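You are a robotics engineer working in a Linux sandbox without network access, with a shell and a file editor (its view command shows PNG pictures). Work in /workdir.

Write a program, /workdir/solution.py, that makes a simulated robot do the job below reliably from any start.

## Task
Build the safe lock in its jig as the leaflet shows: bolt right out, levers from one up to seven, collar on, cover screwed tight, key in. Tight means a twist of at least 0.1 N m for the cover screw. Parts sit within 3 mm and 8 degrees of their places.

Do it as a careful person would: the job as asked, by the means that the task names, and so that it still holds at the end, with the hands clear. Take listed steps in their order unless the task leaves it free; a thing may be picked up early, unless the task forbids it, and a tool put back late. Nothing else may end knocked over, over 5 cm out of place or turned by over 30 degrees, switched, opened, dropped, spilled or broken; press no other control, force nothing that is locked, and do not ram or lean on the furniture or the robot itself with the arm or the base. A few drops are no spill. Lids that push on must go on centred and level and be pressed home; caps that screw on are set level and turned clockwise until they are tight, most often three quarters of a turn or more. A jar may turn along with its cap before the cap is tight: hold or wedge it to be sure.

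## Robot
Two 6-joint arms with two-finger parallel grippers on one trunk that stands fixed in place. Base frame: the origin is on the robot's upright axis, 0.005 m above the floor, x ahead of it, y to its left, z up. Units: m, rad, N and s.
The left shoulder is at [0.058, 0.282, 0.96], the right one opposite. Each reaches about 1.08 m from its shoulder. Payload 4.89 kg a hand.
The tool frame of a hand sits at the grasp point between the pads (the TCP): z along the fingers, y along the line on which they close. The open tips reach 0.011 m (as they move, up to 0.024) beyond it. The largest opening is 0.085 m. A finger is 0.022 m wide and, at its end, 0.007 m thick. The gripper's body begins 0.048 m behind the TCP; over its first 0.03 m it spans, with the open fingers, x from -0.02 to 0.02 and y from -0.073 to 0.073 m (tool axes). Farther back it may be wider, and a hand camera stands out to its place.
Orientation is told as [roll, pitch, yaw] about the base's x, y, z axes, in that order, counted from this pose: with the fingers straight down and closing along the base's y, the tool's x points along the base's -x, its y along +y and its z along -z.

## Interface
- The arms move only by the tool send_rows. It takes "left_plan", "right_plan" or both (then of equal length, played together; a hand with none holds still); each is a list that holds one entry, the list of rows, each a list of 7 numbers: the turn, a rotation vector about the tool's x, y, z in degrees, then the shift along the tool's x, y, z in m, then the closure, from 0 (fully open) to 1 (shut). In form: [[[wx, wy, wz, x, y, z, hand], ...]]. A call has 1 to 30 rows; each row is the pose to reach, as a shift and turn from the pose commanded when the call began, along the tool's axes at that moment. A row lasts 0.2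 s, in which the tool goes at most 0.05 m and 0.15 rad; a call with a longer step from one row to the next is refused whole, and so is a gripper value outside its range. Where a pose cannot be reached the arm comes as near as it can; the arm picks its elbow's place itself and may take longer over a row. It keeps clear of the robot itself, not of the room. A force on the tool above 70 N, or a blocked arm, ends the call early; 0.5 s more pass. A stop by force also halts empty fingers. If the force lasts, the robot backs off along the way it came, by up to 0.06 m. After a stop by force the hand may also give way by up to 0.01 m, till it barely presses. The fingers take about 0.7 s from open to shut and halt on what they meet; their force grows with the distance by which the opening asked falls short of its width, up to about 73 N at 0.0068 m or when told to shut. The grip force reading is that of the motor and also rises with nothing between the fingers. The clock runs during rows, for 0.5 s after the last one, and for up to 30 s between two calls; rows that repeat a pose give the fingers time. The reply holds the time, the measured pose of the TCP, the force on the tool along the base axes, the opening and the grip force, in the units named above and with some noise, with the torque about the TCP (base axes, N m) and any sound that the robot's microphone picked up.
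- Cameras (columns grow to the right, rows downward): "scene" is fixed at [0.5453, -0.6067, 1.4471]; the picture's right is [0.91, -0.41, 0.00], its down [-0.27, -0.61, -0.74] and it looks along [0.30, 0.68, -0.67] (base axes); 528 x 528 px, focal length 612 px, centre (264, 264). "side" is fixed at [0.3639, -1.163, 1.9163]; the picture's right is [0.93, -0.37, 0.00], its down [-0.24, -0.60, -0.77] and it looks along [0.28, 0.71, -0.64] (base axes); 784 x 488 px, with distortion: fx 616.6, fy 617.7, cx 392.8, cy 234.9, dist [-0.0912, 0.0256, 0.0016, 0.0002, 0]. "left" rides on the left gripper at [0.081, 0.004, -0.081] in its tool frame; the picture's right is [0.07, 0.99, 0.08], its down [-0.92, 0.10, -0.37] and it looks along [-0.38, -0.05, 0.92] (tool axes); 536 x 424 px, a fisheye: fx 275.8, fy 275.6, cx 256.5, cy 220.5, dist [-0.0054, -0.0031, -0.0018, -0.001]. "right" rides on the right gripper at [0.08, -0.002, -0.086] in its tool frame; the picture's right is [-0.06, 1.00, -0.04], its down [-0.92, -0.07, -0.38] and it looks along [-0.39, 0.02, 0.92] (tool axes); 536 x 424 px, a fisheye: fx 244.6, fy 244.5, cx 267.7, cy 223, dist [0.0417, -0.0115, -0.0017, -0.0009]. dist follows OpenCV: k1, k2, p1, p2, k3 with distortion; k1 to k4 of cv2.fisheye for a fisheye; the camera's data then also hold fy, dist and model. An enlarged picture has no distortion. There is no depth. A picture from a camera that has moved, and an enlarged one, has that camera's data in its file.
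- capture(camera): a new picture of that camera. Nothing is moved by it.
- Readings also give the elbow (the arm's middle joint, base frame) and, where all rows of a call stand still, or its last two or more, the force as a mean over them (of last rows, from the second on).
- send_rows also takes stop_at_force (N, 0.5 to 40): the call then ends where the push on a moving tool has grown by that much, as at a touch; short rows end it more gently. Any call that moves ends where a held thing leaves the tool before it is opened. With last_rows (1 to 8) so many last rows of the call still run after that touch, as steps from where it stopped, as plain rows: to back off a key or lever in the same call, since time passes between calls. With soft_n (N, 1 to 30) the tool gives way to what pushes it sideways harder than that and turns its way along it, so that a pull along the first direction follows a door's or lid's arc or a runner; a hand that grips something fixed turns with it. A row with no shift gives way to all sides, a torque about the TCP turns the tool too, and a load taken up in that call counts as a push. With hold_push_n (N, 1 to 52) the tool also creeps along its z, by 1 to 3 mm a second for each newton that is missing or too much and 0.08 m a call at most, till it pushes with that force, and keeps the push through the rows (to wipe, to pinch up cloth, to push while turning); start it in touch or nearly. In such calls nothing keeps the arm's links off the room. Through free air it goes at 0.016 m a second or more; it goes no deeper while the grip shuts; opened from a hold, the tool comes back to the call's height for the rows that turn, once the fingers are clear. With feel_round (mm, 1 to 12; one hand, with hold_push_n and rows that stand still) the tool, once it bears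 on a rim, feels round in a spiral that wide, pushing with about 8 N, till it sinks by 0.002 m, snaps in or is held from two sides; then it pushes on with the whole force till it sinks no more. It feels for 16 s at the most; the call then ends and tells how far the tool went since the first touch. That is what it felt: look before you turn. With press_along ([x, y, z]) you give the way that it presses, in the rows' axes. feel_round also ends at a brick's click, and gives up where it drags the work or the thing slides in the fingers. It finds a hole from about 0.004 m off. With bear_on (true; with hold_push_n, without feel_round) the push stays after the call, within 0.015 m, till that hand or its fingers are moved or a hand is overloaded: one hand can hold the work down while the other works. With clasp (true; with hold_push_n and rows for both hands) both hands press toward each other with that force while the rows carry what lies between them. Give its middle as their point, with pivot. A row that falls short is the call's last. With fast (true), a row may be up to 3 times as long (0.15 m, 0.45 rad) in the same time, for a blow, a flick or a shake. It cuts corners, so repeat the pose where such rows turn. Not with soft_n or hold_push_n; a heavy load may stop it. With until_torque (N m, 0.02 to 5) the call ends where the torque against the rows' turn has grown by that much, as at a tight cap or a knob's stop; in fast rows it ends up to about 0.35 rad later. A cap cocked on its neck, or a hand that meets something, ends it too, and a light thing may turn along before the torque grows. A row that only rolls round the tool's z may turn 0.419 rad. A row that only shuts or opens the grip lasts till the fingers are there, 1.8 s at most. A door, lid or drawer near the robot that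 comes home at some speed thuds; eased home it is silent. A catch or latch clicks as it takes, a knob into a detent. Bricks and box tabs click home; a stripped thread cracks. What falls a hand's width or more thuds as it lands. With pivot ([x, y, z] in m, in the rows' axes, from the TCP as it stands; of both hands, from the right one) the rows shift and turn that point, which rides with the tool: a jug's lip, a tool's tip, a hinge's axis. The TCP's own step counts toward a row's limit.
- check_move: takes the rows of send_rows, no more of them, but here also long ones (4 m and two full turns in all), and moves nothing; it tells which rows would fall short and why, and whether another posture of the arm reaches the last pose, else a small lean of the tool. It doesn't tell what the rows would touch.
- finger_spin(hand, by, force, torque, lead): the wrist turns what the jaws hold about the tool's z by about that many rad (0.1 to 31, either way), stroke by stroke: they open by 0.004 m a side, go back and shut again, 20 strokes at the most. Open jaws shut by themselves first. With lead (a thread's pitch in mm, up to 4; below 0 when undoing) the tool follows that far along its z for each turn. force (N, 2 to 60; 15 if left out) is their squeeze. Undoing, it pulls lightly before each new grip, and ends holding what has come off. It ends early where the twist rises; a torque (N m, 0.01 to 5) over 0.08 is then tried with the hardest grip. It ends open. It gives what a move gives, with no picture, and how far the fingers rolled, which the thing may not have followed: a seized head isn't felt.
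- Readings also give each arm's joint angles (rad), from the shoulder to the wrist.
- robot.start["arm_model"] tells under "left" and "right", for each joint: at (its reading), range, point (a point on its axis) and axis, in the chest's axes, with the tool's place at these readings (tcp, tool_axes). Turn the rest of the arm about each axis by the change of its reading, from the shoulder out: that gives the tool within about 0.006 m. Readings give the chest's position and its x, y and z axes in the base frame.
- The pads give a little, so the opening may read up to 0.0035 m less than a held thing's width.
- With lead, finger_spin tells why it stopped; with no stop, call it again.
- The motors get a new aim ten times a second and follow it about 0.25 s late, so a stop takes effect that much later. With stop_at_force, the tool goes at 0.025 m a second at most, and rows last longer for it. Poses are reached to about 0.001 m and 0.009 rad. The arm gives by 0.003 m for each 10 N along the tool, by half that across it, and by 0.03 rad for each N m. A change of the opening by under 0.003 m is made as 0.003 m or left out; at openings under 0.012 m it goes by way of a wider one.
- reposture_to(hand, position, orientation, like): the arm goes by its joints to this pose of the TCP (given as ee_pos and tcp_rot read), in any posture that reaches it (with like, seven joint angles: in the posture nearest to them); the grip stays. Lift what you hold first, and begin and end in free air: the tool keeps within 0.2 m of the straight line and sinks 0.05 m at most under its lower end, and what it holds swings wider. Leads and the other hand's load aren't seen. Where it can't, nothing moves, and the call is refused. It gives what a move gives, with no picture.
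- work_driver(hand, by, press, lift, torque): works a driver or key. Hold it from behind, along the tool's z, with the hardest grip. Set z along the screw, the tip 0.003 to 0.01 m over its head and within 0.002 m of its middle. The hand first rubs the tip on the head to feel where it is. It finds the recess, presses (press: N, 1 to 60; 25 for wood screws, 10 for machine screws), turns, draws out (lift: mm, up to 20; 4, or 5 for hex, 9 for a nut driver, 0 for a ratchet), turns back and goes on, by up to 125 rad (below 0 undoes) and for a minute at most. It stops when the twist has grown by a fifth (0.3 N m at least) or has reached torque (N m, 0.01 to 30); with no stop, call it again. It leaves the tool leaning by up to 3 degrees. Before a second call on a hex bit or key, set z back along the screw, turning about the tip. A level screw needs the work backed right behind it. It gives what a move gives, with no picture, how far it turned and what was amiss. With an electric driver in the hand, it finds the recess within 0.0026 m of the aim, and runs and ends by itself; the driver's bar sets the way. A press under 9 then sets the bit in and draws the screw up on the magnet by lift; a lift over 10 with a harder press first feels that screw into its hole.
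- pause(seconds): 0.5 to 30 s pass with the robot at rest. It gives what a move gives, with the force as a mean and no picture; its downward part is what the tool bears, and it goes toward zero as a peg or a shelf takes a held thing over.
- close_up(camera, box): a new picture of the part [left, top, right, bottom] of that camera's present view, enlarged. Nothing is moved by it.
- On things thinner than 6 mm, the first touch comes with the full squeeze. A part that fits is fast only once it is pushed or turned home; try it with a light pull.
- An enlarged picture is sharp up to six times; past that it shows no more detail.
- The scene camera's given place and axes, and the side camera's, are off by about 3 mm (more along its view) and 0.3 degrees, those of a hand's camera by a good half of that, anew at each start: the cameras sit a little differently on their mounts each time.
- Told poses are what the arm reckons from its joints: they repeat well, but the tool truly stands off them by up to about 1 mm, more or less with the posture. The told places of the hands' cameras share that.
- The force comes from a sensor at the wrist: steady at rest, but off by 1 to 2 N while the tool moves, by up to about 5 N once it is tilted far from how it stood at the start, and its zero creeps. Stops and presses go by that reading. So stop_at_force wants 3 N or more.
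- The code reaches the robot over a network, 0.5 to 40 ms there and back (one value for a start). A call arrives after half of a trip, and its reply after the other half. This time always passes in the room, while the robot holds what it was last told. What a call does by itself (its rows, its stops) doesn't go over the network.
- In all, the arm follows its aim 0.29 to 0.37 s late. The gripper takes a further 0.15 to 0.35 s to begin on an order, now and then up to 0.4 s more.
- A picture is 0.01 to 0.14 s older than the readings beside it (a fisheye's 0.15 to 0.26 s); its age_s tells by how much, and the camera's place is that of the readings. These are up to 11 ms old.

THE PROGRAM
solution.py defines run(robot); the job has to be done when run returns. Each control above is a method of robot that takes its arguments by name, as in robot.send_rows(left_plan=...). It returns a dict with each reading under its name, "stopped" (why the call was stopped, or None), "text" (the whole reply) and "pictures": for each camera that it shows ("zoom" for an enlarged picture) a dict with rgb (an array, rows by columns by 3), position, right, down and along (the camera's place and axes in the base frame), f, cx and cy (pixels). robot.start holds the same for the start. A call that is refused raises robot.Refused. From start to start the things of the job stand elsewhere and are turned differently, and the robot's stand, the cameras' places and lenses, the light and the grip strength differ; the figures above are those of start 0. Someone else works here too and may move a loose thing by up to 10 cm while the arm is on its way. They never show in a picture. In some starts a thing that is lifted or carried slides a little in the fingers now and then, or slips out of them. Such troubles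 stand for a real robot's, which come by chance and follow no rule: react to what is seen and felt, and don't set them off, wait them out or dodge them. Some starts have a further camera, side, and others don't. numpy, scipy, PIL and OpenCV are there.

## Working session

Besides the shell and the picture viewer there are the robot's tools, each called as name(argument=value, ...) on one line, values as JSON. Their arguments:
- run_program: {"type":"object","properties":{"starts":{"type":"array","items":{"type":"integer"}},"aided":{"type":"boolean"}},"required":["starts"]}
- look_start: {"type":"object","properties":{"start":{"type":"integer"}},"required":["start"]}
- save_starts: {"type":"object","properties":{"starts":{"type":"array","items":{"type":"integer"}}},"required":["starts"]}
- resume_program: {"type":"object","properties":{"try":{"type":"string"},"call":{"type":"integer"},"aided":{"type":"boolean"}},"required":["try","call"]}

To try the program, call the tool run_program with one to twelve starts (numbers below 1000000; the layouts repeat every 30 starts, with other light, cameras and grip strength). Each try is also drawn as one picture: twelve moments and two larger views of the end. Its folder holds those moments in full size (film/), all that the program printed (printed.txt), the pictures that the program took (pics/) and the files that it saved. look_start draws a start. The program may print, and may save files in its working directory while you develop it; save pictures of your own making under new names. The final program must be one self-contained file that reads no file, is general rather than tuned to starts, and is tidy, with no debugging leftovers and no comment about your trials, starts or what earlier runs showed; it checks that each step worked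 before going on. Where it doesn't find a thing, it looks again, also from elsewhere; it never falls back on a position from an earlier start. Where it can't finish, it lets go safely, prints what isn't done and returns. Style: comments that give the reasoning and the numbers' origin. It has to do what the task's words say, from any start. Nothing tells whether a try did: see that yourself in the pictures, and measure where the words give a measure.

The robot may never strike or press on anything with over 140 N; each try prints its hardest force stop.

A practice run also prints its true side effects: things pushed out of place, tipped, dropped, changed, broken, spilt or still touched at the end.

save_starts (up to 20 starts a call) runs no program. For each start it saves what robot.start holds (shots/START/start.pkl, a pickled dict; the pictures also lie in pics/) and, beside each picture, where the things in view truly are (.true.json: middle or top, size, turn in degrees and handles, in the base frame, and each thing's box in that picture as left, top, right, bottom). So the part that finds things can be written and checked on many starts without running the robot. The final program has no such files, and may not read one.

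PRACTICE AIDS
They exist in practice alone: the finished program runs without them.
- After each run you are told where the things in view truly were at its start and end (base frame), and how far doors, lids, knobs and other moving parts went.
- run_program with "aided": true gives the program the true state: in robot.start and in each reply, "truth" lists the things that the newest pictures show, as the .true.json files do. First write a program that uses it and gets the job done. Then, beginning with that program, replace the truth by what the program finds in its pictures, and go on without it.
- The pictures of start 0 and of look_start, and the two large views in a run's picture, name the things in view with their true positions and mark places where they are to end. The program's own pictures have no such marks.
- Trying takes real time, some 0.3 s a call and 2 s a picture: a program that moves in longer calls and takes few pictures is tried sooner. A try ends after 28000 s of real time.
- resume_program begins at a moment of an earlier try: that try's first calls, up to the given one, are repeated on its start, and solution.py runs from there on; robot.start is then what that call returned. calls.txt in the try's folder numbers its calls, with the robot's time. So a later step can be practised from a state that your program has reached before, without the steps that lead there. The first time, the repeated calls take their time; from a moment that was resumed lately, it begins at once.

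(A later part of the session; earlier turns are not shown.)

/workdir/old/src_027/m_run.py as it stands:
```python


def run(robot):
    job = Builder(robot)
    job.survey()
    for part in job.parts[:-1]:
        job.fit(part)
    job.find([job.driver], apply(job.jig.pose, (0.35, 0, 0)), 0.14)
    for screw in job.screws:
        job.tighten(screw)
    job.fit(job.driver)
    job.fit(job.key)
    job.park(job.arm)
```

```bash
cd /workdir && cat src/h_finder.py src/k_screws.py src/m_run.py
```

```text
# ---------------------------------------------------------------- finding the parts

# The ways in which a part can come to rest, as rotation vectors in degrees.
LIES = {"lever": ((0, 0), (180, 0)), "cover": ((0, 0), (180, 0)), "bolt": ((0, 0), (90, 0), (-90, 0), (180, 0)),
        "collar": ((0, 0), (90, 0)), "screw": ((78, 0), (180, 0), (0, 0)), "key": ((0, 90), (0, -90)),
        "driver": ((0, -83),), "block": ((0, 0),)}
SIDES = np.array([0, 120, -120]) * DEG  # the ways in which the camera faces to see a place from all round


def leanings(thing):
    """Rotation vectors (degrees) that bring every side of a thing up in turn, about 16 degrees apart."""
    for tilt in range(18, 170, 16):
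        count = 1 if thing.round or thing.kind == "driver" else round(22 * np.sin(tilt * DEG))
        for side in np.arange(count) * 2 * np.pi / count:
            yield tilt * np.sin(side), -tilt * np.cos(side)


def ranked(scored):
    return sorted(scored, key=first_of, reverse=True)


class Finder(Bench):
    """Finding the lock's parts."""

    def survey(self):
        self.use(self.right)
        self.size_up_jig(self.find_jig())
        self.calibrate(measure_scale=True)
        self.list_parts()
        # The kit is laid out on both sides of the jig.
        self.find([self.block, self.cover, self.bolt], apply(self.jig.pose, (0.25, -0.07, 0)), 0.18)
        self.find([self.key, *self.screws], self.block.middle(), 0.1)
        self.find([*self.levers, self.collar], apply(self.jig.pose, (-0.24, -0.03, 0)), 0.145)
        self.tray.pose = shift(*self.collar.pose[:2, 3], self.top) @ turn(z=yaw_of(self.jig.pose))
        self.tray.known = True

    def list_parts(self):
        scale = self.scale
        self.tray, self.block = Thing("tray", tray_shape()), Thing("block", block_shape(scale))
        self.bolt = Thing("bolt", bolt_shape(scale), (*POST, FLOOR_Z), POST_TOP, ((0, 0, 0), (93, 0, 0)))
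        stack = FLOOR_Z + TAIL + LEVER * np.arange(8)
        self.levers = [Thing(f"lever {k + 1}", lever_shape(scale), (*POST, stack[k]), POST_TOP, ((0, 0, 0), (30, 0, 0)))
                       for k in range(7)]
        self.collar = Thing("collar", collar_shape(scale), (*POST, stack[7]), POST_TOP)
        self.cover = Thing("cover", cover_shape(scale), (0, 0, 0), POST_TOP, ((*POST, 0), (*DOWEL, 0)))
        self.screws = [Thing(f"screw {k + 1}", screw_shape(scale), (*hole, COVER + HEAD - SCREW), COVER)
                       for k, hole in enumerate(SCREW_HOLES)]
        self.key = Thing("key", key_shape(scale), (*KEYHOLE, FLOOR_Z), ESCUTCHEON, ((0, 0, 0), (0, -11, 0)))
        self.parts = [self.bolt, *self.levers, self.collar, self.cover, *self.screws, self.key]
        self.driver = Thing("driver", driver_shape(scale))
        self.things += [self.tray, self.block, self.driver, *self.parts]

    def find(self, things, spot, half):
        """Look for things around a spot, then from other sides, then all over the bench."""
        looks = [(spot, half, 0), (spot + (0.03, 0.03, 0), max(half, 0.14), 0), *((spot, 0.1, yaw) for yaw in SIDES[1:])]
        looks += [(spot + (x, y, 0), 0.1, 0) for x, y in oblong(-0.08, 0.08, -0.08, 0.08)]
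        bench = [apply(self.jig.pose, (x, y, 0)) for x in np.arange(-0.45, 0.5, 0.18) for y in (-0.18, 0.02)]
        looks += [(place, 0.12, 0) for place in sorted(bench, key=lambda place: norm(place - spot))]
        for count, (spot, half, yaw) in enumerate(looks):
            side = apply(inv(self.jig.pose), spot)[0]
            if abs(side) > 0.12:
                self.use(self.right if side > 0 else self.left)
            view = self.overlook(spot, half, yaw)
            for thing in things:
                if not thing.known:
                    thing.astray |= count > 1 and thing is not self.block
                    (self.spot_astray if thing.astray else self.spot)(thing, view, spot, 1.15 * half)
            if all(thing.known for thing in things):
                return
        raise Trouble("not found: " + ", ".join(thing.name for thing in things if not thing.known))

    def likely_poses(self, thing, lie, height, view, spot, half):
        """Scored guesses for a thing that is turned by `lie` (a rotation vector, degrees) and rests at a height (mm)."""
        key = thing.kind, lie, height
        if key not in view.memo:
            lying = turn(*np.multiply(lie, DEG))
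            lying = raised(lying, self.top + height * self.unit - thing.heights(lying).min())
            coarse = 1 if lie in LIES[thing.kind] else 1.6
            cell = coarse * {"lever": 0.8, "key": 0.8, "collar": 0.6, "screw": 0.5}.get(thing.kind, 1.3) * MM
            yaws = np.arange(0, 360, coarse * (10 if thing.round else 3)) * DEG
            if thing is self.block:  # screwed down in line with the jig
                yaws = yaw_of(self.jig.pose) + np.arange(-12, 13) * DEG
            elif thing.round and not any(lie):
                yaws = [0.0]
            count = 12 if coarse == 1 and (thing.kind == "lever" or thing.round) else 3
            view.memo[key] = search(thing.shape, lying, view, spot, half, yaws, count, cell)
        return [(score, pose) for score, pose in view.memo[key]
                if score > (0.1 if thing.astray else 0.2) and self.is_vacant(thing, pose)]

    def socket_poses(self, thing):
        """The poses in which the key or a screw may stand in the block."""
        foot, yaws = {"key": (6.3, (0, 180, 90, 270)), "screw": (19.2, (0,))}.get(thing.kind, (0, ()))
        poses = [self.block.pose @ shift(*np.array([end * x, y, foot]) * self.unit) @ turn(z=yaw * DEG)
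                 for end in (1, -1) for x, y in SOCKETS for yaw in yaws]
        return [pose for pose in poses if self.is_vacant(thing, pose)]

    def is_vacant(self, thing, pose):
        """False if a like thing is known to be there. Levers may lie on each other; their marks tell them apart."""
        return (thing.kind == "lever" and thing.astray) or not any(
            t.kind == thing.kind and norm((t.middle() - thing.middle(pose))[:2]) < 0.012 for t in self.others())

    def spot(self, thing, view, spot, half):
        """Look for a thing as it is laid out: take the best guess that is clearly seen and is the right lever."""
        guesses = self.socket_poses(thing)
        if not guesses:
            height = RAIL if thing.kind in ("lever", "collar") else 0
            guesses = [pose for _, pose in self.likely_poses(thing, LIES[thing.kind][0], height, view, spot, half)]
        spread = spread_of(3, 0.7, {"lever": 6, "key": 2, "driver": 3}.get(thing.kind, 0.3), 4)
        best = SEEN
        for guess in guesses:
            pose, support = refine(thing.shape, guess, view, spread, hiders=self.hiders(thing, guess))
            if support > best and self.bears_its_mark(thing, view, pose):
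                thing.pose, best = pose, support + 0.06  # a later guess has to be clearly better
        if best > SEEN:
            self.take_note(thing, view)

    def spot_astray(self, thing, view, spot, half):
        """Look for a thing that may lie anyhow: first on one of its faces, then leaning in any way."""
        view.explain(self.scene(thing))
        guesses = [*self.socket_poses(thing), raised(self.jig.pose @ thing.seat, thing.proud)]
        for lies, heights in ((LIES[thing.kind], (0, 10, 20, 30, 42)), (leanings(thing), (4, 17, 30))):
            guesses += [pose for _, pose in ranked(guess for lie in lies for height in heights
                                                   for guess in self.likely_poses(thing, lie, height, view, spot, half))[:40]]
            if self.follow_up(thing, view, ranked(self.judge(thing, guess, view) for guess in guesses)):
                return
            guesses = []

    def scene(self, thing):
        return [(t.shape, t.pose) for t in self.others(thing)]

    def judge(self, thing, guess, *views):
        """Fit a guess to pictures. Returns the evidence for it (0 if it cannot be) and its pose."""
        hiders, pose = self.hiders(thing, guess), guess
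        for reach in (4 * MM, 2 * MM):
            pose, _ = refine(thing.shape, pose, views[0], spread_of(3, 6, 12, 5), reach, hiders, more_views=views[1:])
        points = apply(pose, thing.shape.points[::3])
        room = min(points[:, 2].min() - self.top,
                   *(shape.distance(apply(inv(place), points)).min() for shape, place in self.scene(thing)))
        # One picture tells the height only to some millimetres.
        if (room < -6 * MM / len(views) or not self.is_vacant(thing, pose)
                or not any(self.bears_its_mark(thing, view, pose) for view in views)):
            return 0.0, pose
        return np.mean([view.evidence_for(thing.shape, pose, hiders) for view in views]), pose

    def follow_up(self, thing, view, fits):
        """Look at the best fits of one picture from other sides: that tells their height, and whether they are real."""
        leads = [pose for evidence, pose in fits if evidence > 0.85 * SEEN]
        dbg('leads', ['%.2f' % f[0] for f in fits[:5]])
        sides = [yaw for yaw in SIDES if turn(z=yaw)[:3, 0] @ view.pose[:3, 1] < 0.5]
        for _ in range(2):
            if not leads:
                break
            place = thing.middle(leads[0])
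            sight = direction(place - place_of(view.pose))
            near = [pose for pose in leads if norm(np.cross(thing.middle(pose) - place, sight)) < 0.03]
            leads = [pose for pose in leads if not any(pose is other for other in near)]
            for yaw in sides:
                second = self.overlook(place, 0.075, yaw, slant=0.3)
                second.explain(self.scene(thing))
                evidence, pose = ranked(self.judge(thing, shift(*depth * MM * sight) @ lead, second, view)
                                        for lead in near[:6] for depth in (0, 7, -7, 14, -14))[0]
                dbg('astray', thing.name, len(leads), len(near), 'sup %.2f' % evidence, pstr(pose))
                if evidence > 1.1 * SEEN:  # chance matches in clutter reach almost SEEN
                    thing.pose = pose
                    self.take_note(thing, second)
                    return True
        return False

    def take_note(self, thing, view):
        thing.known = True
        if thing.kind == "lever" and thing.belly is None:
            thing.belly = measure_belly(view, thing.pose, self.scale)
            thing.shape = lever_shape(self.scale, thing.belly)

    def bears_its_mark(self, thing, view, pose):
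        """A lever's number and colour must be more like its own in the jig's legend than like any other.

        The right number differs by up to about 0.15, a blank by about 1. Its back has the colour but no number.
        """
        if thing.kind != "lever":
            return True
        facing = pose[:3, 2] @ direction(place_of(view.pose) - place_of(pose))
        mark = Mark(view, pose @ shift(14.6 * self.unit, 0, LEVER * self.unit * (facing > 0)), 12 * self.unit)
        legend = self.legend[self.arm]
        own = legend[self.levers.index(thing)]
        if facing < -0.25:
            return mark.contrast < 0.25 * own.contrast and mark.tint_mismatch(own) < 0.5
        return facing > 0.25 and mark.mismatch(own) < 0.45 and min(legend, key=mark.mismatch) is own


# ---------------------------------------------------------------- the cover screws

PITCH = 1.0 * MM
TIGHT = 0.2  # N m. 0.1 is asked for; the wrist's sensor has a noise of 0.025, and drifts with the posture


class Builder(Fitter):
    """Screwing the cover down with the driver.

    Taken off the bench, the driver points about 30 degrees off the fingers. So the hand leans toward the
    robot, which also extends its reach, and works by swinging about the upright driver.
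    """

    def read_twist(self):
        """The torque against turning the driver clockwise."""
        arm = self.arm
        return (arm.torque + np.cross(place_of(arm.pose) - place_of(arm.pose @ self.driver.in_hand), arm.force))[2]

    def wring(self, spot):
        """Turn a screw on in small steps until it is hard to turn. Returns the twist last read."""
        arm, twist = self.arm, 0.0
        for _ in range(8):
            rows = arm.arc(arm.aim, spot, 0.09, 0.7 * MM * (arm.force[2] < 8))
            if twist > 2 * TIGHT or not arm.reaches(rows[-1]) or arm.follow(rows, rest=3):
                break
            twist = self.read_twist()
            dbg('stroke wring %.2f' % twist, arm.force, 'w %.1f' % (arm.width / MM), 'yaw %.0f' % (arm.unwound_yaw(arm.pose) / DEG))
        arm.follow(arm.arc(arm.aim, spot, -0.05))  # under load the tip sticks in the recess
        dbg('stroke eased', arm.torque[2])
        return twist

    def stroke(self, screw, driver):
        """Set the driver on a screw, turn, and swing back. It creeps in the pads, so it is measured each time."""
        arm = self.arm
        hover, angle = self.plan_stroke(arm, driver.in_hand, screw)
        if angle and apart(arm.aim, hover)[0] > 0.01:
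            self.travel(hover)
            screw.pose = raised(self.look_at_case() @ screw.seat, screw.proud)
        seen = self.look_at_load(driver, doubtful=True)
        hover, angle = self.plan_stroke(arm, driver.in_hand, screw)
        spot = place_of(screw.pose)
        held = apply(driver.in_hand, (0, 0, 76 * self.unit)) - (0, 0, 13 * MM)  # from the middle of the pads
        if not (seen and angle and norm(held) < 8 * MM):
            dbg('NOTE retake', held / MM, angle)
            self.lay_back(driver)  # to take it anew
            return
        if apart(arm.aim, hover)[1] > 0.15:
            self.travel(hover)
        arm.align(hover, [place_of(driver.in_hand)], 0.6 * MM)
        arm.touch_down(raised(hover, -0.017))
        dbg('stroke in', (place_of(arm.pose @ driver.in_hand) - spot) / MM, arm.force, '%.0f' % (angle / DEG), 'held', held / MM)
        # 2 mm more make the push 6 N, and let the tip drop as it finds the recess.
        rows = arm.arc(raised(arm.aim, -2 * MM), spot, angle, PITCH * angle / (2 * np.pi))
        twist = self.wring(spot) if arm.follow(rows, until_torque=1.6 * TIGHT) else 0.0
        dbg('stroke end', (place_of(arm.pose @ driver.in_hand) - spot) / MM, arm.force, 'T%.2f' % arm.torque[2], 'yaw %.0f' % (arm.unwound_yaw(arm.pose) / DEG))
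        # The tip sits 3 mm deep in the head. So if it is below the top of a head that is home, the head is within 3 mm.
        is_down = (arm.pose @ driver.in_hand)[2, 3] < spot[2] + SCREW * self.unit - screw.proud
        arm.move(raised(arm.aim, (hover - arm.aim)[2, 3]), step=0.004, rest=3 if twist else 1)
        if twist:
            free = self.read_twist()
            screw.tight = is_down and twist - free > TIGHT
            dbg('stroke free %.2f' % free, arm.force, _tr(self))
        if not screw.tight:
            arm.follow(arm.arc(arm.aim, spot, arm.unwound_yaw(arm.aim) - arm.unwound_yaw(hover)))

    def tighten(self, screw):
        if not self.persist(self.driver, functools.partial(self.stroke, screw), lambda: screw.tight, 70):
            raise Trouble(f"{screw.name} would not come tight")

    # -- the whole job

    def build(self):
        self.survey()
        for part in self.parts[:-1]:
            self.fit(part)
        self.find([self.driver], apply(self.jig.pose, (0.35, 0, 0)), 0.14)
        for screw in self.screws:
            self.tighten(screw)
        self.fit(self.driver)
        self.fit(self.key)

    def withdraw(self):
        """Lay down whatever is still held, and take both hands clear."""
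        for arm in sorted((self.left, self.right), key=lambda arm: arm is not self.arm):
            self.arm = arm
            with contextlib.suppress(Trouble, Slipped, self.robot.Refused):
                if arm.load:
                    (self.lay_back if arm.load is self.driver else self.set_down)(arm.load)
            with contextlib.suppress(Trouble, self.robot.Refused):
                if arm.load:
                    self.let_go(arm)
                self.park(arm)

    def undone(self):
        if not self.parts:
            return ["the lock is not begun"]
        return ([f"{part.name} is not in place" for part in self.parts if not part.seated]
                + [f"{screw.name} is not tight" for screw in self.screws if not screw.tight]
                + ["the screwdriver is not back"] * (self.driver.home is not None and not self.driver.seated))


def run(robot):
    job = Builder(robot)
    try:
        job.build()
    except (Trouble, robot.Refused) as trouble:
        print(f"Stopped: {trouble}.")
    job.withdraw()
    print("Not done: " + "; ".join(job.undone()) + "." if job.undone() else "The lock is built.")
```

```bash
cd /workdir && cat src/i_fitter.py
```

```text
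# ---------------------------------------------------------------- taking the parts and putting them in

SQUEEZE = 4 * MM  # asked under a part's width: about 35 N
LET_GO = 3.2 * MM  # asked over a part's width: the least change of the opening that the gripper makes
TIP_GAP = 0.8 * MM  # kept between the fingertips and what lies under them
DETOUR = 15  # the cost of laying a part down and taking it anew; a millimetre of lacking room costs 3


def bottom_of(tool, opening):
    """The height of the hand's lowest point."""
    return apply(tool, hand_shape(round(opening, 3)).points)[:, 2].min()


def room_between(hand_a, hand_b, b_in_a):
    """The room between two hands (m). Their rear parts are less well known, and count as larger."""
    return min((a.distance(apply(pose, b.points)) - 0.2 * np.maximum(0, -0.02 - b.points[:, 2])).min()
               for a, b, pose in ((hand_a, hand_b, b_in_a), (hand_b, hand_a, inv(b_in_a))))


class Planner(Finder):
    """Choosing grips."""

    def crowding(self, tool, opening, part, things):
        """The cost of the hand having less than 1.5 mm of room, summed over the bench and the things."""
        hand = hand_shape(round(opening, 3))
        points = apply(tool, hand.points)
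        rooms = [points[:, 2].min() - self.top]
        for thing in things:
            if thing is not part and (thing is self.tray or norm(thing.middle() - place_of(tool)) < 0.2):
                rooms.append(min(thing.shape.distance(apply(inv(thing.pose), points)).min(),
                                 hand.distance(apply(inv(tool) @ thing.pose, thing.shape.points[::4])).min()))
        return sum(3 * max(0, 1.5 - room / MM) + 20 * np.clip(-room / MM - 0.3, 0, 1) for room in rooms)

    def stop_height(self, part, seat, in_hand, width):
        """How far over its seat a part is when the fingertips are as low as they may go."""
        floor = seat[2, 3] + (part.entry if part.kind == "screw" else 0)
        return floor + TIP_GAP - bottom_of(seat @ inv(in_hand), width)

    def best_seat(self, arm, part, in_hand, width, spare=0.01):
        """The cost of putting in a part held like this, and its seat in the case's frame (None: out of reach)."""
        options = []
        for yaw in np.arange(0, 360, 15) * DEG if part.round else [0]:
            seat = part.seat @ turn(z=yaw)
            tool = self.jig.pose @ seat @ inv(in_hand)
            if arm.reaches(tool, spare) and arm.reaches(raised(tool, part.entry + 0.02), spare):
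                options.append((0.2 * abs(arm.posture(tool)[1]) * part.round, seat, tool))
        best = np.inf, None
        for cost, seat, tool in sorted(options, key=first_of):
            if cost >= best[0]:
                break
            height = max(0, self.stop_height(part, self.jig.pose @ seat, in_hand, width))
            cost += self.crowding(raised(tool, height), width + LET_GO, part, [self.jig])
            best = min(best, (cost, seat), key=first_of)
        return best

    def plan_return(self, arm, in_hand):
        """The cost of laying the driver back, held like this, and the tool's pose for it (None: out of reach).

        It may end a little turned, and may be let go with the handle raised or not quite on its flat side.
        """
        driver = self.driver
        home = driver.pose if driver.home is None else driver.home
        middle = shift(*driver.middle(home))
        ways = itertools.product((0, 0.22, -0.22), (0, -0.15, -0.3), np.arange(0, 360, 6) * DEG)
        best = np.inf, None
        for cost, yaw, dip, roll in sorted((8 * abs(a) + 12 * abs(b) + 5 * abs(np.sin(c)), a, b, c) for a, b, c in ways):
            tool = middle @ turn(z=yaw) @ inv(middle) @ home @ turn(y=dip) @ turn(z=roll) @ inv(in_hand)
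            if cost < best[0] and tool[2, 2] < -0.5 and arm.reaches(tool) and arm.reaches(raised(tool, 0.06)):
                best = min(best, (cost + self.crowding(tool, 0.037, driver, self.others(driver)), tool), key=first_of)
        return best

    def plan_stroke(self, arm, in_hand, screw):
        """The tool's pose with the driver's tip 4 mm over a screw, and how far it can swing (0: out of reach).

        A stroke is 10 degrees over a half or a quarter turn, so that the cross finds the recess again at its start.
        """
        spot = apply(screw.pose, (0, 0, SCREW * self.unit + 4 * MM))
        ahead = spot - arm.shoulder
        held = turn(z=np.arctan2(ahead[1], ahead[0]) - yaw_of(inv(in_hand) @ DOWN)) @ inv(in_hand)
        for yaw, angle in np.array([(95, 190), (65, 100), (50, 100)]) * DEG:
            hover = shift(*spot) @ turn(z=yaw) @ held
            if all(arm.reaches(pose, 0.005) for pose in arm.arc(hover, spot, angle)):
                return hover, angle
        return None, 0.0

    def takeovers(self, arm, part):
        """The grips with which an arm could take a part from the other hand and put it in, the best first."""
        grips = [grip for grip in grips_for(part) if not (grip.roll or grip.twist or grip.offset or grip.probe)]
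        options = [(grip.cost + min(DETOUR, self.best_seat(arm, part, inv(grip.tool), grip.width)[0]), grip)
                   for grip in grips]
        return sorted(options, key=first_of)

    def plan_handover(self, giver, held, width, takeovers):
        """The cost, the other hand's grip and the part's pose for passing on a part (held: the tool in its frame).

        The hands meet in a V, each from its own side, low over the bench in front of the jig. The V stays
        under 156 degrees, as a hand that points straight sideways puts two of its wrist's axes in line.
        """
        hand = hand_shape(round(width + 8 * MM, 3))
        spot = shift(apply(self.jig.pose, (0, -0.16, 0))[0], 0, self.top + 0.13)
        for cost, grip in takeovers:
            a, b = held[:3, 2], grip.tool[:3, 2]
            if np.cos(156 * DEG) < a @ b < np.cos(80 * DEG):
                pose = spot @ inv(shift(*grip.point) @ axes_of((b - a) * giver.shoulder[1], -a - b))
                if (giver.reaches(pose @ held, 0.04) and self.other(giver).reaches(pose @ grip.tool, 0.04)
                        and room_between(hand, hand_shape(grip.opening), inv(held) @ grip.tool) > 1.2 * MM):
                    return cost, grip, pose
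        return np.inf, None, None

    def choose_grip(self, part, tried):
        """The arm and the grip that have reach and room both where the part lies and where it goes."""
        if part.kind == "collar" and part.pose[2, 2] < 0:  # its two faces are alike
            part.pose = part.pose @ shift(z=COLLAR * self.unit) @ turn(x=np.pi)
        if part.kind == "driver":  # any side of it will do as the upper one
            axis = part.pose[:3, 2]
            part.pose = shift(*place_of(part.pose)) @ axes_of(np.cross(axis, (0, 0, 1)), axis)
        nearer = self.right if apply(inv(self.jig.pose), part.middle())[0] > 0 else self.left
        grips = grips_for(part) + (pinches_for(part) if part.astray else [])
        across = 8 if part.kind == "driver" else 2  # the cost of reaching over to the other arm's side
        options = [(grip.cost + across * (arm is not nearer) + (arm is not self.arm), arm, grip)
                   for arm in (self.left, self.right) for grip in grips]
        takeovers = functools.cache(self.takeovers)
        best = np.inf, None, None
        for cost, arm, grip in sorted(options, key=first_of):
            if cost >= best[0]:
                break
            tool = grip.approach(part.pose)
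            if tool[2, 2] > -0.55 or not (self.in_range(arm, tool) and arm.reaches(raised(tool, 0.06))):
                continue
            for distance, angle in (apart(other, tool) for other in tried):
                cost += 3 * (distance < 1.5 * MM and angle < 0.05) + 2 * (distance < 8 * MM and angle < 0.6)
            cost += self.crowding(tool, grip.opening, part, self.others(part))
            if cost >= best[0]:
                continue
            if part.kind == "driver":
                unfit = grip.pinch or not all(self.plan_stroke(arm, inv(grip.tool), screw)[1] for screw in self.screws)
                cost += DETOUR * unfit + min(2 * DETOUR, self.plan_return(arm, inv(grip.tool))[0])
            elif grip.pinch:
                onward = self.plan_handover(arm, grip.tool, grip.width, takeovers(self.other(arm), part))[0]
                cost += min(DETOUR + 5, onward)
            else:
                cost += min(DETOUR, self.best_seat(arm, part, inv(grip.tool), grip.width)[0])
            if cost < best[0]:
                best = cost, arm, grip
        if best[1] is None:
            raise Trouble(f"the {part.name} is out of reach")
        dbg('grip', part.name, best[1].side, 'cost %.1f' % best[0], {k: np.round(v * (1e3 if k == 'point' else 1), 3) for k, v in vars(best[2]).items() if k not in ('tool', 'axes') and np.any(v)})
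        return best[1:]


class Fitter(Planner):
    """Taking the parts and putting them into the case."""

    def persist(self, part, step, is_done, tries):
        """Repeat a step with a part in hand, finding and taking the part anew whenever it gets away."""
        tried = []
        for _ in range(tries):
            try:
                if part.in_hand is not None:
                    step(part)
                elif part.known:
                    self.pick(part, tried)
                else:
                    part.astray = True
                    self.find([part], part.middle(), 0.1)
                    part.seated = self.lies_in(part, self.jig.pose @ part.seat)
            except Slipped:
                dbg('NOTE slipped', part.name)
                self.unload(self.arm)
                part.known = False
            if is_done():
                return True
        return False

    def fit(self, part):
        if not self.persist(part, self.lay_back if part is self.driver else self.put_in, lambda: part.seated, 30):
            raise Trouble(f"the {part.name} would not go in its place")

    # -- taking

    def look_closely(self, part):
        """Measure a part anew from just above it: it may have been moved meanwhile. True if it is there."""
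        view = self.arm.look(part.surround(0.012))
        tilt = {"lever": 3, "key": 1.5}.get(part.kind, 0.3)
        pose, support = best_fit(part.shape, [part.pose], view, spread_of(2, 0.3, tilt, 3), hiders=self.hiders(part))
        part.known = support > SEEN and self.bears_its_mark(part, view, pose)
        if part.known:
            part.pose = pose
        return part.known

    def pick(self, part, tried):
        """Try once to take a part. A hand holds it afterwards only by a grip that it can work with."""
        arm, grip = self.choose_grip(part, tried)
        self.use(arm)
        planned = grip.approach(part.pose)
        up = (part.pose @ grip.axes)[:3, 2]
        lift = ((apply(part.pose, part.shape.points) @ up).max()
                - (apply(planned, hand_shape(grip.opening).points) @ up).min() + 0.008)
        arm.opening = grip.opening
        self.travel(shift(*lift * up) @ raised(planned, 0.012))
        if not self.look_closely(part) or np.any(np.greater(apart(planned, grip.approach(part.pose)), (3 * MM, 0.08))):
            return
        tool = grip.approach(part.pose)
        tried.append(tool)
        part.astray |= len(tried) > 2  # from now on any grip will do
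        arm.move(shift(*lift * up) @ tool, step=0.01)
        if grip.probe:
            # Closing fingers reach out. The arm gives by about a millimetre under a few newtons; it rises by the rest.
            rise = tip_depth(grip.width) - tip_depth(grip.opening) - MM
            if arm.touch_down(shift(*-grip.probe * up) @ tool) and rise > 0:
                arm.move(shift(*rise * up) @ arm.aim)
        elif arm.feel(tool, step=2.5 * MM):
            dbg('touched at', (arm.pose - tool)[2, 3] / MM, arm.force)
            arm.move(raised(arm.aim, 0.7 * MM))
        if place_of(arm.pose - tool) @ up > 4.2 * MM - grip.probe / 2 or not self.close_on(arm, part, grip):
            dbg('NOTE no hold', (arm.pose - tool)[2, 3] / MM)
            arm.move(shift(*lift * up) @ tool, step=0.01)
            return
        low = arm.aim
        arm.move(raised(low, 0.026), step=0.008)
        if not self.look_at_load(part):
            arm.touch_down(low)
            self.let_go(arm)
            part.known = False
            return
        if grip.pinch and part.kind == "driver":
            self.lay_back(part)
        elif grip.pinch and not self.hand_over(part):
            self.set_down(part)

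    def close_on(self, arm, part, grip):
        """Shut the fingers on a part. If the width tells that they missed it, open them again."""
        arm.grip(max(0.0, grip.width - {"bolt": 2, "cover": 2, "driver": 3}.get(part.kind, 1) * SQUEEZE))
        dbg('gripped', part.name, 'width %.1f of %.1f' % (arm.width / MM, grip.width / MM), arm.reply[arm.side + '_grip_force'], arm.force)
        if arm.is_empty() or not -4 * MM < arm.width - grip.width < 2 * MM:
            arm.grip(grip.opening)
            return False
        # The pads centre the part and turn it in line with them; along them it stays where it was.
        miss = place_of(inv(grip.approach(part.pose)) @ arm.pose)
        part.in_hand, part.width = shift(-miss[0], 0, -miss[2]) @ inv(grip.tool), grip.width
        arm.load, part.seated = part, False
        if part.home is None:
            part.home = part.pose
        return True

    def look_at_load(self, part, doubtful=False):
        """Measure how a part sits in the fingers. False if it is not seen there.

        One picture hardly tells a small slide along the fingers from one across them. So the former is
        only believed when it is plain to see, or when the part has just missed its seat.
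        """
        arm = self.arm
        part.pose = arm.pose @ part.in_hand
        view = arm.look(part.surround(0.016))
        options = dict(hiders=self.hiders(part), axes=arm.pose)
        pads = arm.pose @ shift(z=tip_depth(part.width) - 4 * MM)
        firm = np.array([1.5 * MM, 0.5 * MM, 0.2 * MM, 0.01, 0.02, 0.02])
        loose = firm * (1.5, 1, 6, 3, 5, 2)

        def slid(*ranges):
            """The best fit from shifts along the tool's x and z (mm) and turns about its x and y (degrees)."""
            guesses = [pads @ shift(x * MM, 0, z * MM) @ turn(roll * DEG, swivel * DEG) @ inv(pads) @ part.pose
                       for x, z, roll, swivel in sorted(itertools.product(*ranges), key=norm)]
            return refine(part.shape, best_fit(part.shape, guesses, view, loose, 0.8, **options)[0], view, loose, **options)

        pose, support = best_fit(part.shape, [part.pose], view, loose if doubtful else firm, **options)
        other = slid([0], (2, 4, 6), [0], [0])
        if other[1] > support + 0.05 and (doubtful or place_of(other[0] - pose) @ arm.pose[:3, 2] > 1.5 * MM):
            pose, support = other
        if support < SEEN + 0.12:
            other = slid((0, 4, -4), (0, 3, 6), range(-10, 11, 5), range(-25, 26, 5))
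            if other[1] > max(support, SEEN) + 0.08:  # the best of many guesses has some support by chance
                pose, support = other
        dbg('in hand', part.name, place_of(inv(arm.pose) @ pose - part.in_hand) / MM, rotvec_of(inv(arm.pose) @ pose @ inv(part.in_hand)) / DEG, 'w %.1f' % (arm.width / MM))
        if support > SEEN:
            part.pose, part.in_hand = pose, inv(arm.pose) @ pose
        return support > SEEN

    def unload(self, arm):
        part, arm.load = arm.load, None
        if part:
            part.pose, part.in_hand = arm.pose @ part.in_hand, None

    def let_go(self, arm):
        opening = np.clip(arm.load.width + LET_GO, 0.0125, WIDEST)
        self.unload(arm)
        arm.grip(opening)

    def hand_over(self, part):
        """Pass a part to the other hand, which takes it the right way up. False if it stays where it is."""
        giver, taker = self.arm, self.other(self.arm)
        _, grip, meeting = self.plan_handover(giver, inv(part.in_hand), part.width, self.takeovers(taker, part))
        if grip is None:
            return False
        dbg('NOTE handover', part.name, grip.point / MM, grip.pitch / DEG, grip.yaw / DEG)
        self.travel(meeting @ inv(part.in_hand))
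        if not self.look_at_load(part):
            return False
        taker.opening = grip.opening
        clear = tip_depth(grip.opening) - apply(inv(grip.tool), part.shape.points)[:, 2].min() + 0.012
        self.travel(part.pose @ grip.tool @ shift(z=-clear - 0.08), taker, rest=0)
        taker.move(part.pose @ grip.tool @ shift(z=-clear), step=0.02, rest=2)
        pose, support = best_fit(part.shape, [part.pose], taker.look(part.surround(0.012)), spread_of(1.2, 1.2, 2, 2),
                                 hiders=[(hand_shape(giver.width), giver.pose)])
        if support > SEEN:
            part.pose = pose
        taken = not taker.feel(part.pose @ grip.tool, step=2.5 * MM) and self.close_on(taker, part, grip)
        idle = giver if taken else taker
        idle.load = None
        idle.grip(np.clip(idle.width + 6 * MM * taken, 0.0125, WIDEST))
        idle.move(idle.aim @ shift(z=-0.08), step=0.012)
        self.arm = idle
        self.use(self.other(idle))
        return taken

    def set_down(self, part):
        """Lay a held part on the free bench in front of the jig, turned as nearly as can be as it is to go in."""
        arm = self.arm
        # The hand leans by up to 45 degrees to level it. From there it tips over by itself, face up if it can.
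        pose = DOWN @ part.in_hand
        face = pose[:3, 2] * (1 if tilt_of(pose) < 122 * DEG else -1)
        angle = 0 if part.kind in ("key", "screw", "driver") else min(np.arccos(np.clip(face[2], -1, 1)), 45 * DEG)
        pose = turn(*angle * direction(np.cross(face, (0, 0, 1)))) @ shift(*-part.middle(pose)) @ pose
        pose = raised(pose, self.top - min(part.heights(pose).min(), bottom_of(pose @ inv(part.in_hand), part.width)))
        taken = np.concatenate([apply(t.pose, t.shape.points[::5]) for t in self.others(part)])[:, :2]
        options = []
        for x, y, yaw in itertools.product(np.arange(-0.2, 0.21, 0.04), (-0.16, -0.2), np.arange(0, 360, 20) * DEG):
            spot = apply(self.jig.pose, (x, y, 0))[:2]
            laid = shift(*spot) @ turn(z=yaw) @ pose
            if arm.reaches(laid @ inv(part.in_hand), 0.03):
                lack = max(0, 0.09 - norm(taken - spot, axis=1).min())
                options.append((100 * lack + abs(x) + abs(wrap(yaw_of(laid) - yaw_of(self.jig.pose))), laid))
        dbg('NOTE set down', part.name)
        self.lay_at(min(options, key=first_of)[1] @ inv(part.in_hand))
        part.known = False

    def lay_at(self, tool):
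        self.travel(raised(tool, 0.03), rest=0)
        self.arm.touch_down(raised(tool, -0.004))
        self.let_go(self.arm)
        self.arm.move(raised(self.arm.aim, 0.03) @ shift(z=-0.015), step=0.008, rest=2)

    def lay_back(self, driver):
        """Lay the driver where it was taken from, and look whether it has stayed there."""
        tool = self.plan_return(self.arm, driver.in_hand)[1]
        if tool is None:
            self.set_down(driver)
        else:
            self.lay_at(tool)
            driver.seated = self.look_closely(driver) and self.lies_in(driver, driver.home)

    # -- putting in

    def look_at_case(self):
        """The case as the arm reckons it in this posture, which is up to a millimetre off any other."""
        view = self.arm.look(self.jig.surround(0.0))
        pose, support = best_fit(self.jig.shape, [self.jig.pose], view, spread_of(1, 0.5, 0.15, 0.2),
                                 hiders=self.hiders(self.jig))
        return pose if support > SEEN else self.jig.pose

    def put_in(self, part):
        """Bring a held part over its seat, lower it and let it go. Where it will not go in, lay it down."""
        arm = self.arm
        for count, aside in enumerate(((0, 0), (0, 0), (1, 0), (-1, 0), (0, 1), (0, -1))):
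            cost, place = self.best_seat(arm, part, part.in_hand, part.width, spare=0.002)
            if cost > 2 * DETOUR:
                break
            hover = part.entry + 4 * MM
            self.travel(raised(self.jig.pose @ place, hover) @ inv(part.in_hand))
            if not self.look_at_load(part, doubtful=count > 0):
                break
            seat = self.look_at_case() @ place
            tool = seat @ shift(*np.multiply(aside, MM)) @ inv(part.in_hand)
            arm.align(raised(tool, hover), apply(part.in_hand, part.fits))
            dbg('aligned', (apply(inv(seat) @ arm.pose @ part.in_hand, part.fits) - part.fits)[:, :2].ravel() / MM)
            lowest = max(-3 * MM, self.stop_height(part, seat, part.in_hand, part.width))
            arm.touch_down(raised(tool, lowest))
            height = (arm.pose - tool)[2, 3]
            dbg('lowered to %.1f of %.1f' % (height / MM, lowest / MM), arm.force)
            if height < max(3 * MM, lowest + 2 * MM, part.proud + part.entry / 3):  # well in: it slides home by itself
                self.let_go(arm)
                arm.move(raised(arm.aim, hover - height + 0.012), step=0.008, rest=1)
                self.check_seat(part, seat)
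                return
            dbg('NOTE missed seat', part.name, height / MM)
            arm.move(raised(tool, hover), step=0.008)
        self.set_down(part)

    def check_seat(self, part, seat):
        """Look whether a part lies in its seat."""
        part.pose = raised(seat, part.proud)
        view = self.arm.look(part.surround(0.012))
        part.pose, support = best_fit(part.shape, [part.pose], view, spread_of(1, 1, 1, 2), hiders=self.hiders(part))
        part.known = part.seated = (support > SEEN and self.bears_its_mark(part, view, part.pose)
                                    and self.lies_in(part, seat))
        dbg('SEATED?' if part.seated else 'NOTE unseated', part.name, place_of(inv(seat) @ part.pose) / MM, rotvec_of(inv(seat) @ part.pose) / DEG)

    def lies_in(self, part, seat):
        """True if a part is within the 3 mm and 8 degrees asked for, less a margin for the measuring."""
        if part is self.driver:  # it may be 5 cm and 30 degrees off
            return part.home is not None and (norm(part.middle() - part.middle(part.home)) < 0.03
                                              and tilt_of(inv(part.home) @ part.pose) < 22 * DEG)
        off = inv(raised(seat, part.proud)) @ part.pose
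        misses = apply(off, part.fits) - part.fits
        angle = tilt_of(off) if part.round else norm(rotvec_of(off))
        return (norm(misses[:, :2], axis=1).max() < 2.3 * MM and abs(misses[:, 2]).max() < 2.6 * MM + part.proud / 4
                and angle < (12 if part.proud else 6) * DEG)
```

```bash
cd /workdir && cat src/z_dev.py src/x_drop.py src/x_flat.py resume.py replay.py sv.py ed.py
```

```text
# ================= practice harness (not part of the final program) =================
import pickle,time,traceback,sys
np.set_printoptions(suppress=True,precision=2,linewidth=200,legacy='1.25')
_LOG=[];_FITS=[];_ROB=[None];_JOB=[];_DRAW=[]
def dbg(*a):
    r=_ROB[0];_LOG.append('[%d %.0fs] '%(r.n,r.clock)+' '.join(str(x) for x in a))
def pstr(p): return '(%.1f %.1f %.1f y%.1f t%.1f)'%(*place_of(p)*1e3,yaw_of(p)/DEG,tilt_of(p)/DEG) if p is not None else 'None'
class Rec:
    def __init__(s,r): s.r=r;s.start=r.start;s.Refused=r.Refused;s.calls=[];s.n=0;s.clock=0;s.truth={}
    def __getattr__(s,name):
        def f(**kw):
            try:o=getattr(s.r,name)(**kw)
            except s.Refused as e:
                s.n+=1;s.calls.append((name,kw,{'refused':str(e)}));dbg('REFUSED',e);raise
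            s.n+=1;s.clock=o.get('clock',s.clock)
            s.calls.append((name,kw,{k:({c:{a:b for a,b in p.items() if a!='rgb'} for c,p in v.items()} if k=='pictures' else v) for k,v in o.items()}))
            if o.get('pictures') and o.get('truth'):s.truth=o['truth']
            odd=[l for l in o['text'].split('\n') if not l.startswith(('left','right','chest','clock','taken','stops so far')) and 'of its own' not in l and 'as much as was asked' not in l]
            if odd:dbg('   !!',name,odd)
            if s.n>2500:raise RuntimeError('too many calls')
            return o
        return f
_bf=best_fit
def best_fit(shape,guesses,view,spread,*a,**k):
    guesses=list(guesses);t=time.time();r=_bf(shape,guesses,view,spread,*a,**k)
    if r[0] is None:return r
    who=sys._getframe(1).f_code.co_name
    _FITS.append(_ROB[0].n)
    _DRAW.append((_ROB[0].n,who,view.edges_of(shape,r[0],k.get('hiders',()))[1],r[0],view.pose))
    d=apart(r[0],guesses[0]);dbg('  fit#%d'%(len(_FITS)-1),who,'sup %.2f'%r[1],pstr(r[0]),'moved %.1fmm %.1fdeg'%(d[0]*1e3,d[1]/DEG));return r
_spot=Finder.spot
def _sp(self,thing,view,*a):
    t=time.time();_spot(self,thing,view,*a)
    if thing.known:
        dbg('spotted',thing.name,thing.belly,'%.1fs'%(time.time()-t));best_fit(thing.shape,[thing.pose],view,spread_of(.01,.01,.01,.01),hiders=self.hiders(thing))
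    else:dbg('not spotted',thing.name,'%.1fs'%(time.time()-t))
Finder.spot=_sp
_spa=Finder.spot_astray
def _sa(self,thing,view,*a):
    t=time.time();_spa(self,thing,view,*a);dbg('NOTE astray',thing.name,thing.known,'%.1fs'%(time.time()-t),_vs(self,thing) if thing.known else '')
Finder.spot_astray=_sa
_tn=Finder.take_note
def _t(self,thing,view):
    _tn(self,thing,view)
    if thing.astray:best_fit(thing.shape,[thing.pose],view,spread_of(.01,.01,.01,.01),hiders=self.hiders(thing))
Finder.take_note=_t
def _vs(j,thing):
    name={'lever':'red white green yellow blue orange black'.split()[int(thing.name[-1])-1]+' marked' if thing.kind=='lever' else '','screw':'cover screw','cover':'lock cover'}.get(thing.kind,thing.kind)
    P=thing.shape.points;c=apply(thing.pose,(P.min(0)+P.max(0))/2)
    T=sorted([x for x in _ROB[0].truth if name in x['name']],key=lambda x:norm(x['centre']-c))
    return 'err %s yaw %.0f/%.0f tilt %.0f/%.0f'%(np.round((c-T[0]['centre'])*1e3,1),yaw_of(thing.pose)/DEG,T[0]['yaw'],tilt_of(thing.pose)/DEG,T[0]['tilt']) if T else 'no truth'
def _tr(j,name='cover screw'):
    j.arm.look()
    return [(round(t['centre'][2]*1e3),t['yaw']) for t in _ROB[0].truth if name in t['name']]
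_init=Bench.__init__
def _in(self,r):_init(self,r);_JOB.append(self)
Bench.__init__=_in
_CK={}
def _state(j):
    return dict(n=_ROB[0].n+(_RESUME[1]['n'] if '_RESUME' in globals() else 0),scale=j.scale,arm=j.arm.side,arms={a.side:dict(mount_error=a.mount_error,case=a.case,aim=a.aim,pose=a.pose,opening=a.opening,width=a.width,force=a.force,torque=a.torque) for a in(j.left,j.right)},
      legend={a.side:[vars(m) for m in l] for a,l in j.legend.items()},things={t.name:dict(pose=t.pose,known=t.known,belly=t.belly,seated=t.seated,astray=t.astray,home=t.home,in_hand=t.in_hand,width=t.width,tight=t.tight) for t in j.things})
def _mk(d):
    m=Mark.__new__(Mark);vars(m).update(d if isinstance(d,dict) else dict(pattern=d[0],ground=d[1],contrast=50));return m
def _restore(j):
    s=_RESUME[1];j.scale=s['scale'];j.jig.shape=jig_shape(j.scale);j.list_parts();j.arm=getattr(j,s['arm'])
    for k,v in s['arms'].items():vars(getattr(j,k)).update(v)
    j.legend={getattr(j,k):[_mk(m) for m in v] for k,v in s['legend'].items()}
    for t in j.things:
        vars(t).update(s['things'].get(t.name,{}))
        if t.in_hand is not None:j.arm.load=t
        if t.belly is not None:t.shape=lever_shape(j.scale,t.belly)
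_fit=Fitter.fit
def _f(self,part):
    if '_RESUME' in globals() and part.seated:return
    _CK[part.name]=_state(self);dbg('=====',part.name);_fit(self,part);_CK['after '+part.name]=_state(self)
Fitter.fit=_f
if '_RESUME' in globals():Finder.survey=_restore
_run=run
def run(robot):
    r=_ROB[0]=Rec(robot)
    if "_RESUME" in globals():r.start=_RESUME[0]
    try:_run(r)
    except BaseException:
        dbg(traceback.format_exc()[-900:]);print(repr(sys.exc_info()[1]))
    dbg('END scale',_JOB[0].scale)
    if type(robot).__name__!='Replay':
        open('log.txt','w').write('\n'.join(_LOG)+'\n');pickle.dump((r.start,r.calls),open('rec.pkl','wb'));pickle.dump(_DRAW,open('fits.pkl','wb'));pickle.dump(_CK,open('ck.pkl','wb'))

# ---- practice: open the fingers somewhere on the way, to exercise the recovery
import time as _time
_DROP=dict(p=0.5,kinds=None,over_case=0.35,stop_after='collar',budget=2400)
_RNG=[];_DONE=set();_T0=_time.time()
_put_in=Fitter.put_in
def _maybe_drop(self,part,goal):
    if not _RNG:_RNG.append(np.random.default_rng(int(self.robot.start['pictures']['scene']['rgb'].sum())+int(_T0)))
    g=_RNG[0]
    if part.name in _DONE:return
    _DONE.add(part.name)
    if g.random()>(_DROP['kinds'] or {}).get(part.kind,_DROP['p']):return
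    arm=self.arm;follow=arm.follow
    def cut(poses,rest=0,**o):
        del arm.follow
        near=[k for k,p in enumerate(poses) if norm((place_of(p)-place_of(poses[-1]))[:2])<0.05]
        k=int(g.choice(near)) if g.random()<(_DROP['over_case'] if part.kind in('lever','collar') else .2) else int(g.choice([k for k,p in enumerate(poses) if k==0 or part.kind not in('lever','collar') or norm((place_of(p)-place_of(self.jig.pose))[:2])>0.08]))
        follow(poses[:k+1]);shut=arm.opening;arm.load=None
        arm.opening=max(0.0125,part.width+0.006);follow([arm.aim@nudge(g.normal(size=6)*[.002,.002,0,.03,.03,.03])],rest=3);arm.grip(shut);arm.load=part
        dbg('NOTE PRACTICE DROP',part.name,k,len(poses));raise Slipped
    arm.follow=cut;self.travel(goal)
def _pi(self,part):
    c,place=self.best_seat(self.arm,part,part.in_hand,part.width,spare=0.002)
    if place is not None:_maybe_drop(self,part,raised(self.jig.pose@place,part.entry+4*MM)@inv(part.in_hand))
    _put_in(self,part)
Fitter.put_in=_pi
_stroke=Builder.stroke
def _st(self,screw,driver):
    h,a=self.plan_stroke(self.arm,driver.in_hand,screw)
    if a:_maybe_drop(self,driver,h)
    _stroke(self,screw,driver)
Builder.stroke=_st
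_fit0=Fitter.fit
def _f0(self,part):
    _fit0(self,part)
    if part.name==_DROP['stop_after']:raise RuntimeError('practice stop')
Fitter.fit=_f0
_ov=Bench.overlook
def _o(self,*a,**k):
    if _time.time()-_T0>_DROP['budget']:raise RuntimeError('practice budget')
    return _ov(self,*a,**k)
Bench.overlook=_o

def _build(self):
    self.survey();part=self.levers[6];arm=self.arm;g=np.random.default_rng(0);T={}
    trials=[(s,p,m) for s in('y30','y4','end') for p in(0,8) for m in('one','two','ramp')]*3;g.shuffle(trials);u=self.unit
    for s,p,m in trials:
      for _ in range(3):
        if not part.known:self.find([part],part.middle(),.1)
        pt,w,y0={'y30':((33,-part.belly/2,1.2),2*LEVER_SIDE+part.belly,0),'y4':((4,0,1.2),2*LEVER_SIDE,0),'end':((24.9,0,1.2),69.3,90)}[s]
        grip=min((Grip(np.array(pt)*u,(y0+y)*DEG,w*u,3*MM,p*DEG) for y in(0,180)),key=lambda x:abs(arm.posture(x.approach(part.pose))[1]))
        arm.opening=grip.opening;arm.move(raised(grip.approach(part.pose),.02),rest=2)
        v=arm.look(part.surround(.015));pose,sup=best_fit(part.shape,[part.pose@shift(a*MM,b*MM) for a in(0,4,-4) for b in(0,4,-4,8,-8)],v,spread_of(2,.2,.2,4),.8)
        part.known=sup>.7
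        if not part.known:continue
        part.pose=shift(*pose[:2,3],self.top)@turn(z=yaw_of(pose))
        tool=grip.approach(part.pose);arm.move(raised(tool,.003),step=.01);arm.touch_down(raised(tool,-.006))
        rise = tip_depth(grip.width) - tip_depth(grip.opening) - MM
        if rise>0:arm.move(raised(arm.aim,rise))
        st=None
        if m=='two':st=arm.grip(grip.width+.8*MM)
        if m=='ramp':
            arm.read(self.robot.send_rows(left_plan=[[[0]*6+[float(1-o/WIDEST)] for o in np.linspace(grip.opening,grip.width-2.4*MM,15)]]));st=arm.reply['stopped']
        st=arm.grip(grip.width-2.4*MM) or st;f=arm.reply[arm.side+'_grip_force'];arm.move(raised(arm.aim,.006),rest=1);ok=arm.reply[arm.side+'_grip_force']>6
        T.setdefault((s,p,m),[]).append('%s%.0f%s'%('+' if ok else '-',f,'!' if st and 'limit' in st else ''))
        arm.move(raised(arm.aim,-.003));arm.grip(grip.opening);break
    print('; '.join('%s p%d %s '%k+' '.join(T[k]) for k in sorted(T)))
    raise RuntimeError('end')
Builder.build=_build
"""python3 resume.py RUN 'checkpoint'|callno [extra.py]: builds solution.py to go on from a checkpoint (callno: first pick/find at or after that call)"""
import sys,pickle,base64,glob,zlib,os,copy
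from replay import *
run=glob.glob('/workdir/runs/'+sys.argv[1])[0];st=pickle.load(open(run+'/rec.pkl','rb'))[0]
if sys.argv[2].isdigit():
    f='%s/ck%s.pkl'%(run,sys.argv[2])
    if not os.path.exists(f):
        G=program(run+'/solution.py');G.get('_DROP',{}).update(budget=1e9)
        drops=[l for l in open(run+'/log.txt') if 'PRACTICE DROP' in l]
        def md(self,part,goal):
            R=G['_ROB'][0];n=[int(l[1:].split()[0]) for l in drops if 0<int(l[1:].split()[0])-R.n<=4]
            if n:
                while R.n<n[0]:self.arm.read(R.send_rows())
                self.arm.aim=self.arm.pose;raise G['Slipped']
        G['_maybe_drop']=md
        for cls,name in(('Fitter','pick'),('Finder','find')):
            def h(self,*a,o=getattr(G[cls],name)):
                if G['_ROB'][0].n>=int(sys.argv[2]):pickle.dump(G['_state'](self),open(f,'wb'));raise End('snapshot')
                return o(self,*a)
            setattr(G[cls],name,h)
        G['run'](Replay(run))
    ck=pickle.load(open(f,'rb'))
else:ck=pickle.load(open(run+'/ck.pkl','rb'))[sys.argv[2]]
for c,p in st['pictures'].items():p['rgb']=p['rgb']*0
src=''.join(open(f).read() for f in sorted(glob.glob('/workdir/src/[a-w]_*.py'))+sys.argv[3:])
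src+='\nimport pickle,base64,zlib\n_RESUME=pickle.loads(zlib.decompress(base64.b64decode(%r)))\n'%base64.b64encode(zlib.compress(pickle.dumps((st,ck))))+open('/workdir/src/z_dev.py').read()
open('/workdir/solution.py','w').write(src);compile(src,'s','exec');print('call',ck['n'])
"""python3 replay.py RUNDIR [solution file]: runs a program against the recorded replies."""
import pickle,glob,sys,os,cv2,numpy as np
from mont import mont
class End(BaseException):pass
class Replay:
    replay=True
    class Refused(Exception):pass
    def __init__(s,run):
        s.start,s.calls=pickle.load(open(run+'/rec.pkl','rb'));s.i=0
        s.files=[f for f in sorted(glob.glob(run+'/pics/*.png'),key=lambda f:int(os.path.basename(f).split('_')[0]))]
        n=sum(len(c[2].get('pictures',{})) for c in s.calls);s.files=s.files[len(s.files)-n:]
    def __getattr__(s,name):
        def f(**kw):
            if s.i>=len(s.calls) or s.calls[s.i][0]!=name:raise End('replay diverges at call %d: %s'%(s.i+1,name))
            o=s.calls[s.i][2];s.i+=1
            if o.get('refused'):raise s.Refused(o['refused'])
            for p in o.get('pictures',{}).values():p['file']=s.files.pop(0);p['rgb']=cv2.imread(p['file'])[:,:,::-1].copy()
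            return o
        return f
def program(src):
    G={'__name__':'sol'};exec(compile(open(src).read(),src,'exec'),G);return G
def replay(run,src=None):
    run=glob.glob('/workdir/runs/'+run)[0];G=program(src or run+'/solution.py');G['run'](Replay(run));return G
import sys,re,glob
for f in sorted(glob.glob('/workdir/runs/%s/log.txt'%sys.argv[1])):
    print('##',f.split('/')[-2]);out=[];on=False
    for l in open(f):
        l=re.sub(' +',' ',l.rstrip());n=re.match(r'\[(\d+)',l);n=n[1] if n else ''
        if 'PRACTICE DROP' in l or 'left the tool' in l:out.append('\n %s %s:'%(n,'DROP '+' '.join(l.split('DROP ')[1].split()[:-2]) if 'DROP' in l else 'SLIP'));on=True
        elif '] astray' in l:out.append('e'+re.search(r'sup 0?(\S+)',l)[1])
        elif 'NOTE astray' in l:
            m=re.search(r'err \[(.*)\].*tilt (\S+)',l);out.append('FOUND@%s(%dmm t%s)'%(n,sum(float(x)**2 for x in m[1].split())**.5,m[2]) if m else 'none' if 'False' in l else 'FOUND?')
        elif '] grip ' in l and on:out.append(('pinch' if 'pinch' in l else 'grip')+re.search(r' (r|l)\w+ cost (-?\d+)',l).expand(r'\1\2'))
        elif 'fit#' in l and float(re.search(r'sup (\S+)',l)[1])<.5 and ' slid ' not in l and ' _t ' not in l:out.append(re.search(r'fit(#\d+) (\S+) sup 0?(\S+)',l).expand(r'\2\1=\3').replace('look_',''))
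        elif 'SEATED' in l and on:out.append('OK');on=False
        elif 'NOTE' in l and 'slipped' not in l:
            if not on:out.append('\n '+n)
            out.append('-'.join(l.split('NOTE ')[1].split()[:2]));on=True
        elif '!!' in l and 'torque grew' not in l or 'REFUSED' in l:out.append('<%s %s>'%(n,l.split('] ',1)[1][:110]))
        elif 'END' in l:out.append('\n '+l[:22])
    print(' '.join(out).lstrip('\n'))
def sub(f,*pairs):
    import glob
    p=glob.glob(f'/workdir/src/{f}*')[0];s=open(p).read()
    for a,b in zip(pairs[::2],pairs[1::2]):
        assert s.count(a)==1,(f,s.count(a),a)
        s=s.replace(a,b)
    open(p,'w').write(s)
def between(f,a,b,new):
    import glob
    p=glob.glob(f'/workdir/src/{f}*')[0];s=open(p).read();i=s.index(a);j=s.index(b,i+1) if b else len(s)
    open(p,'w').write(s[:i]+new+s[j:])
```

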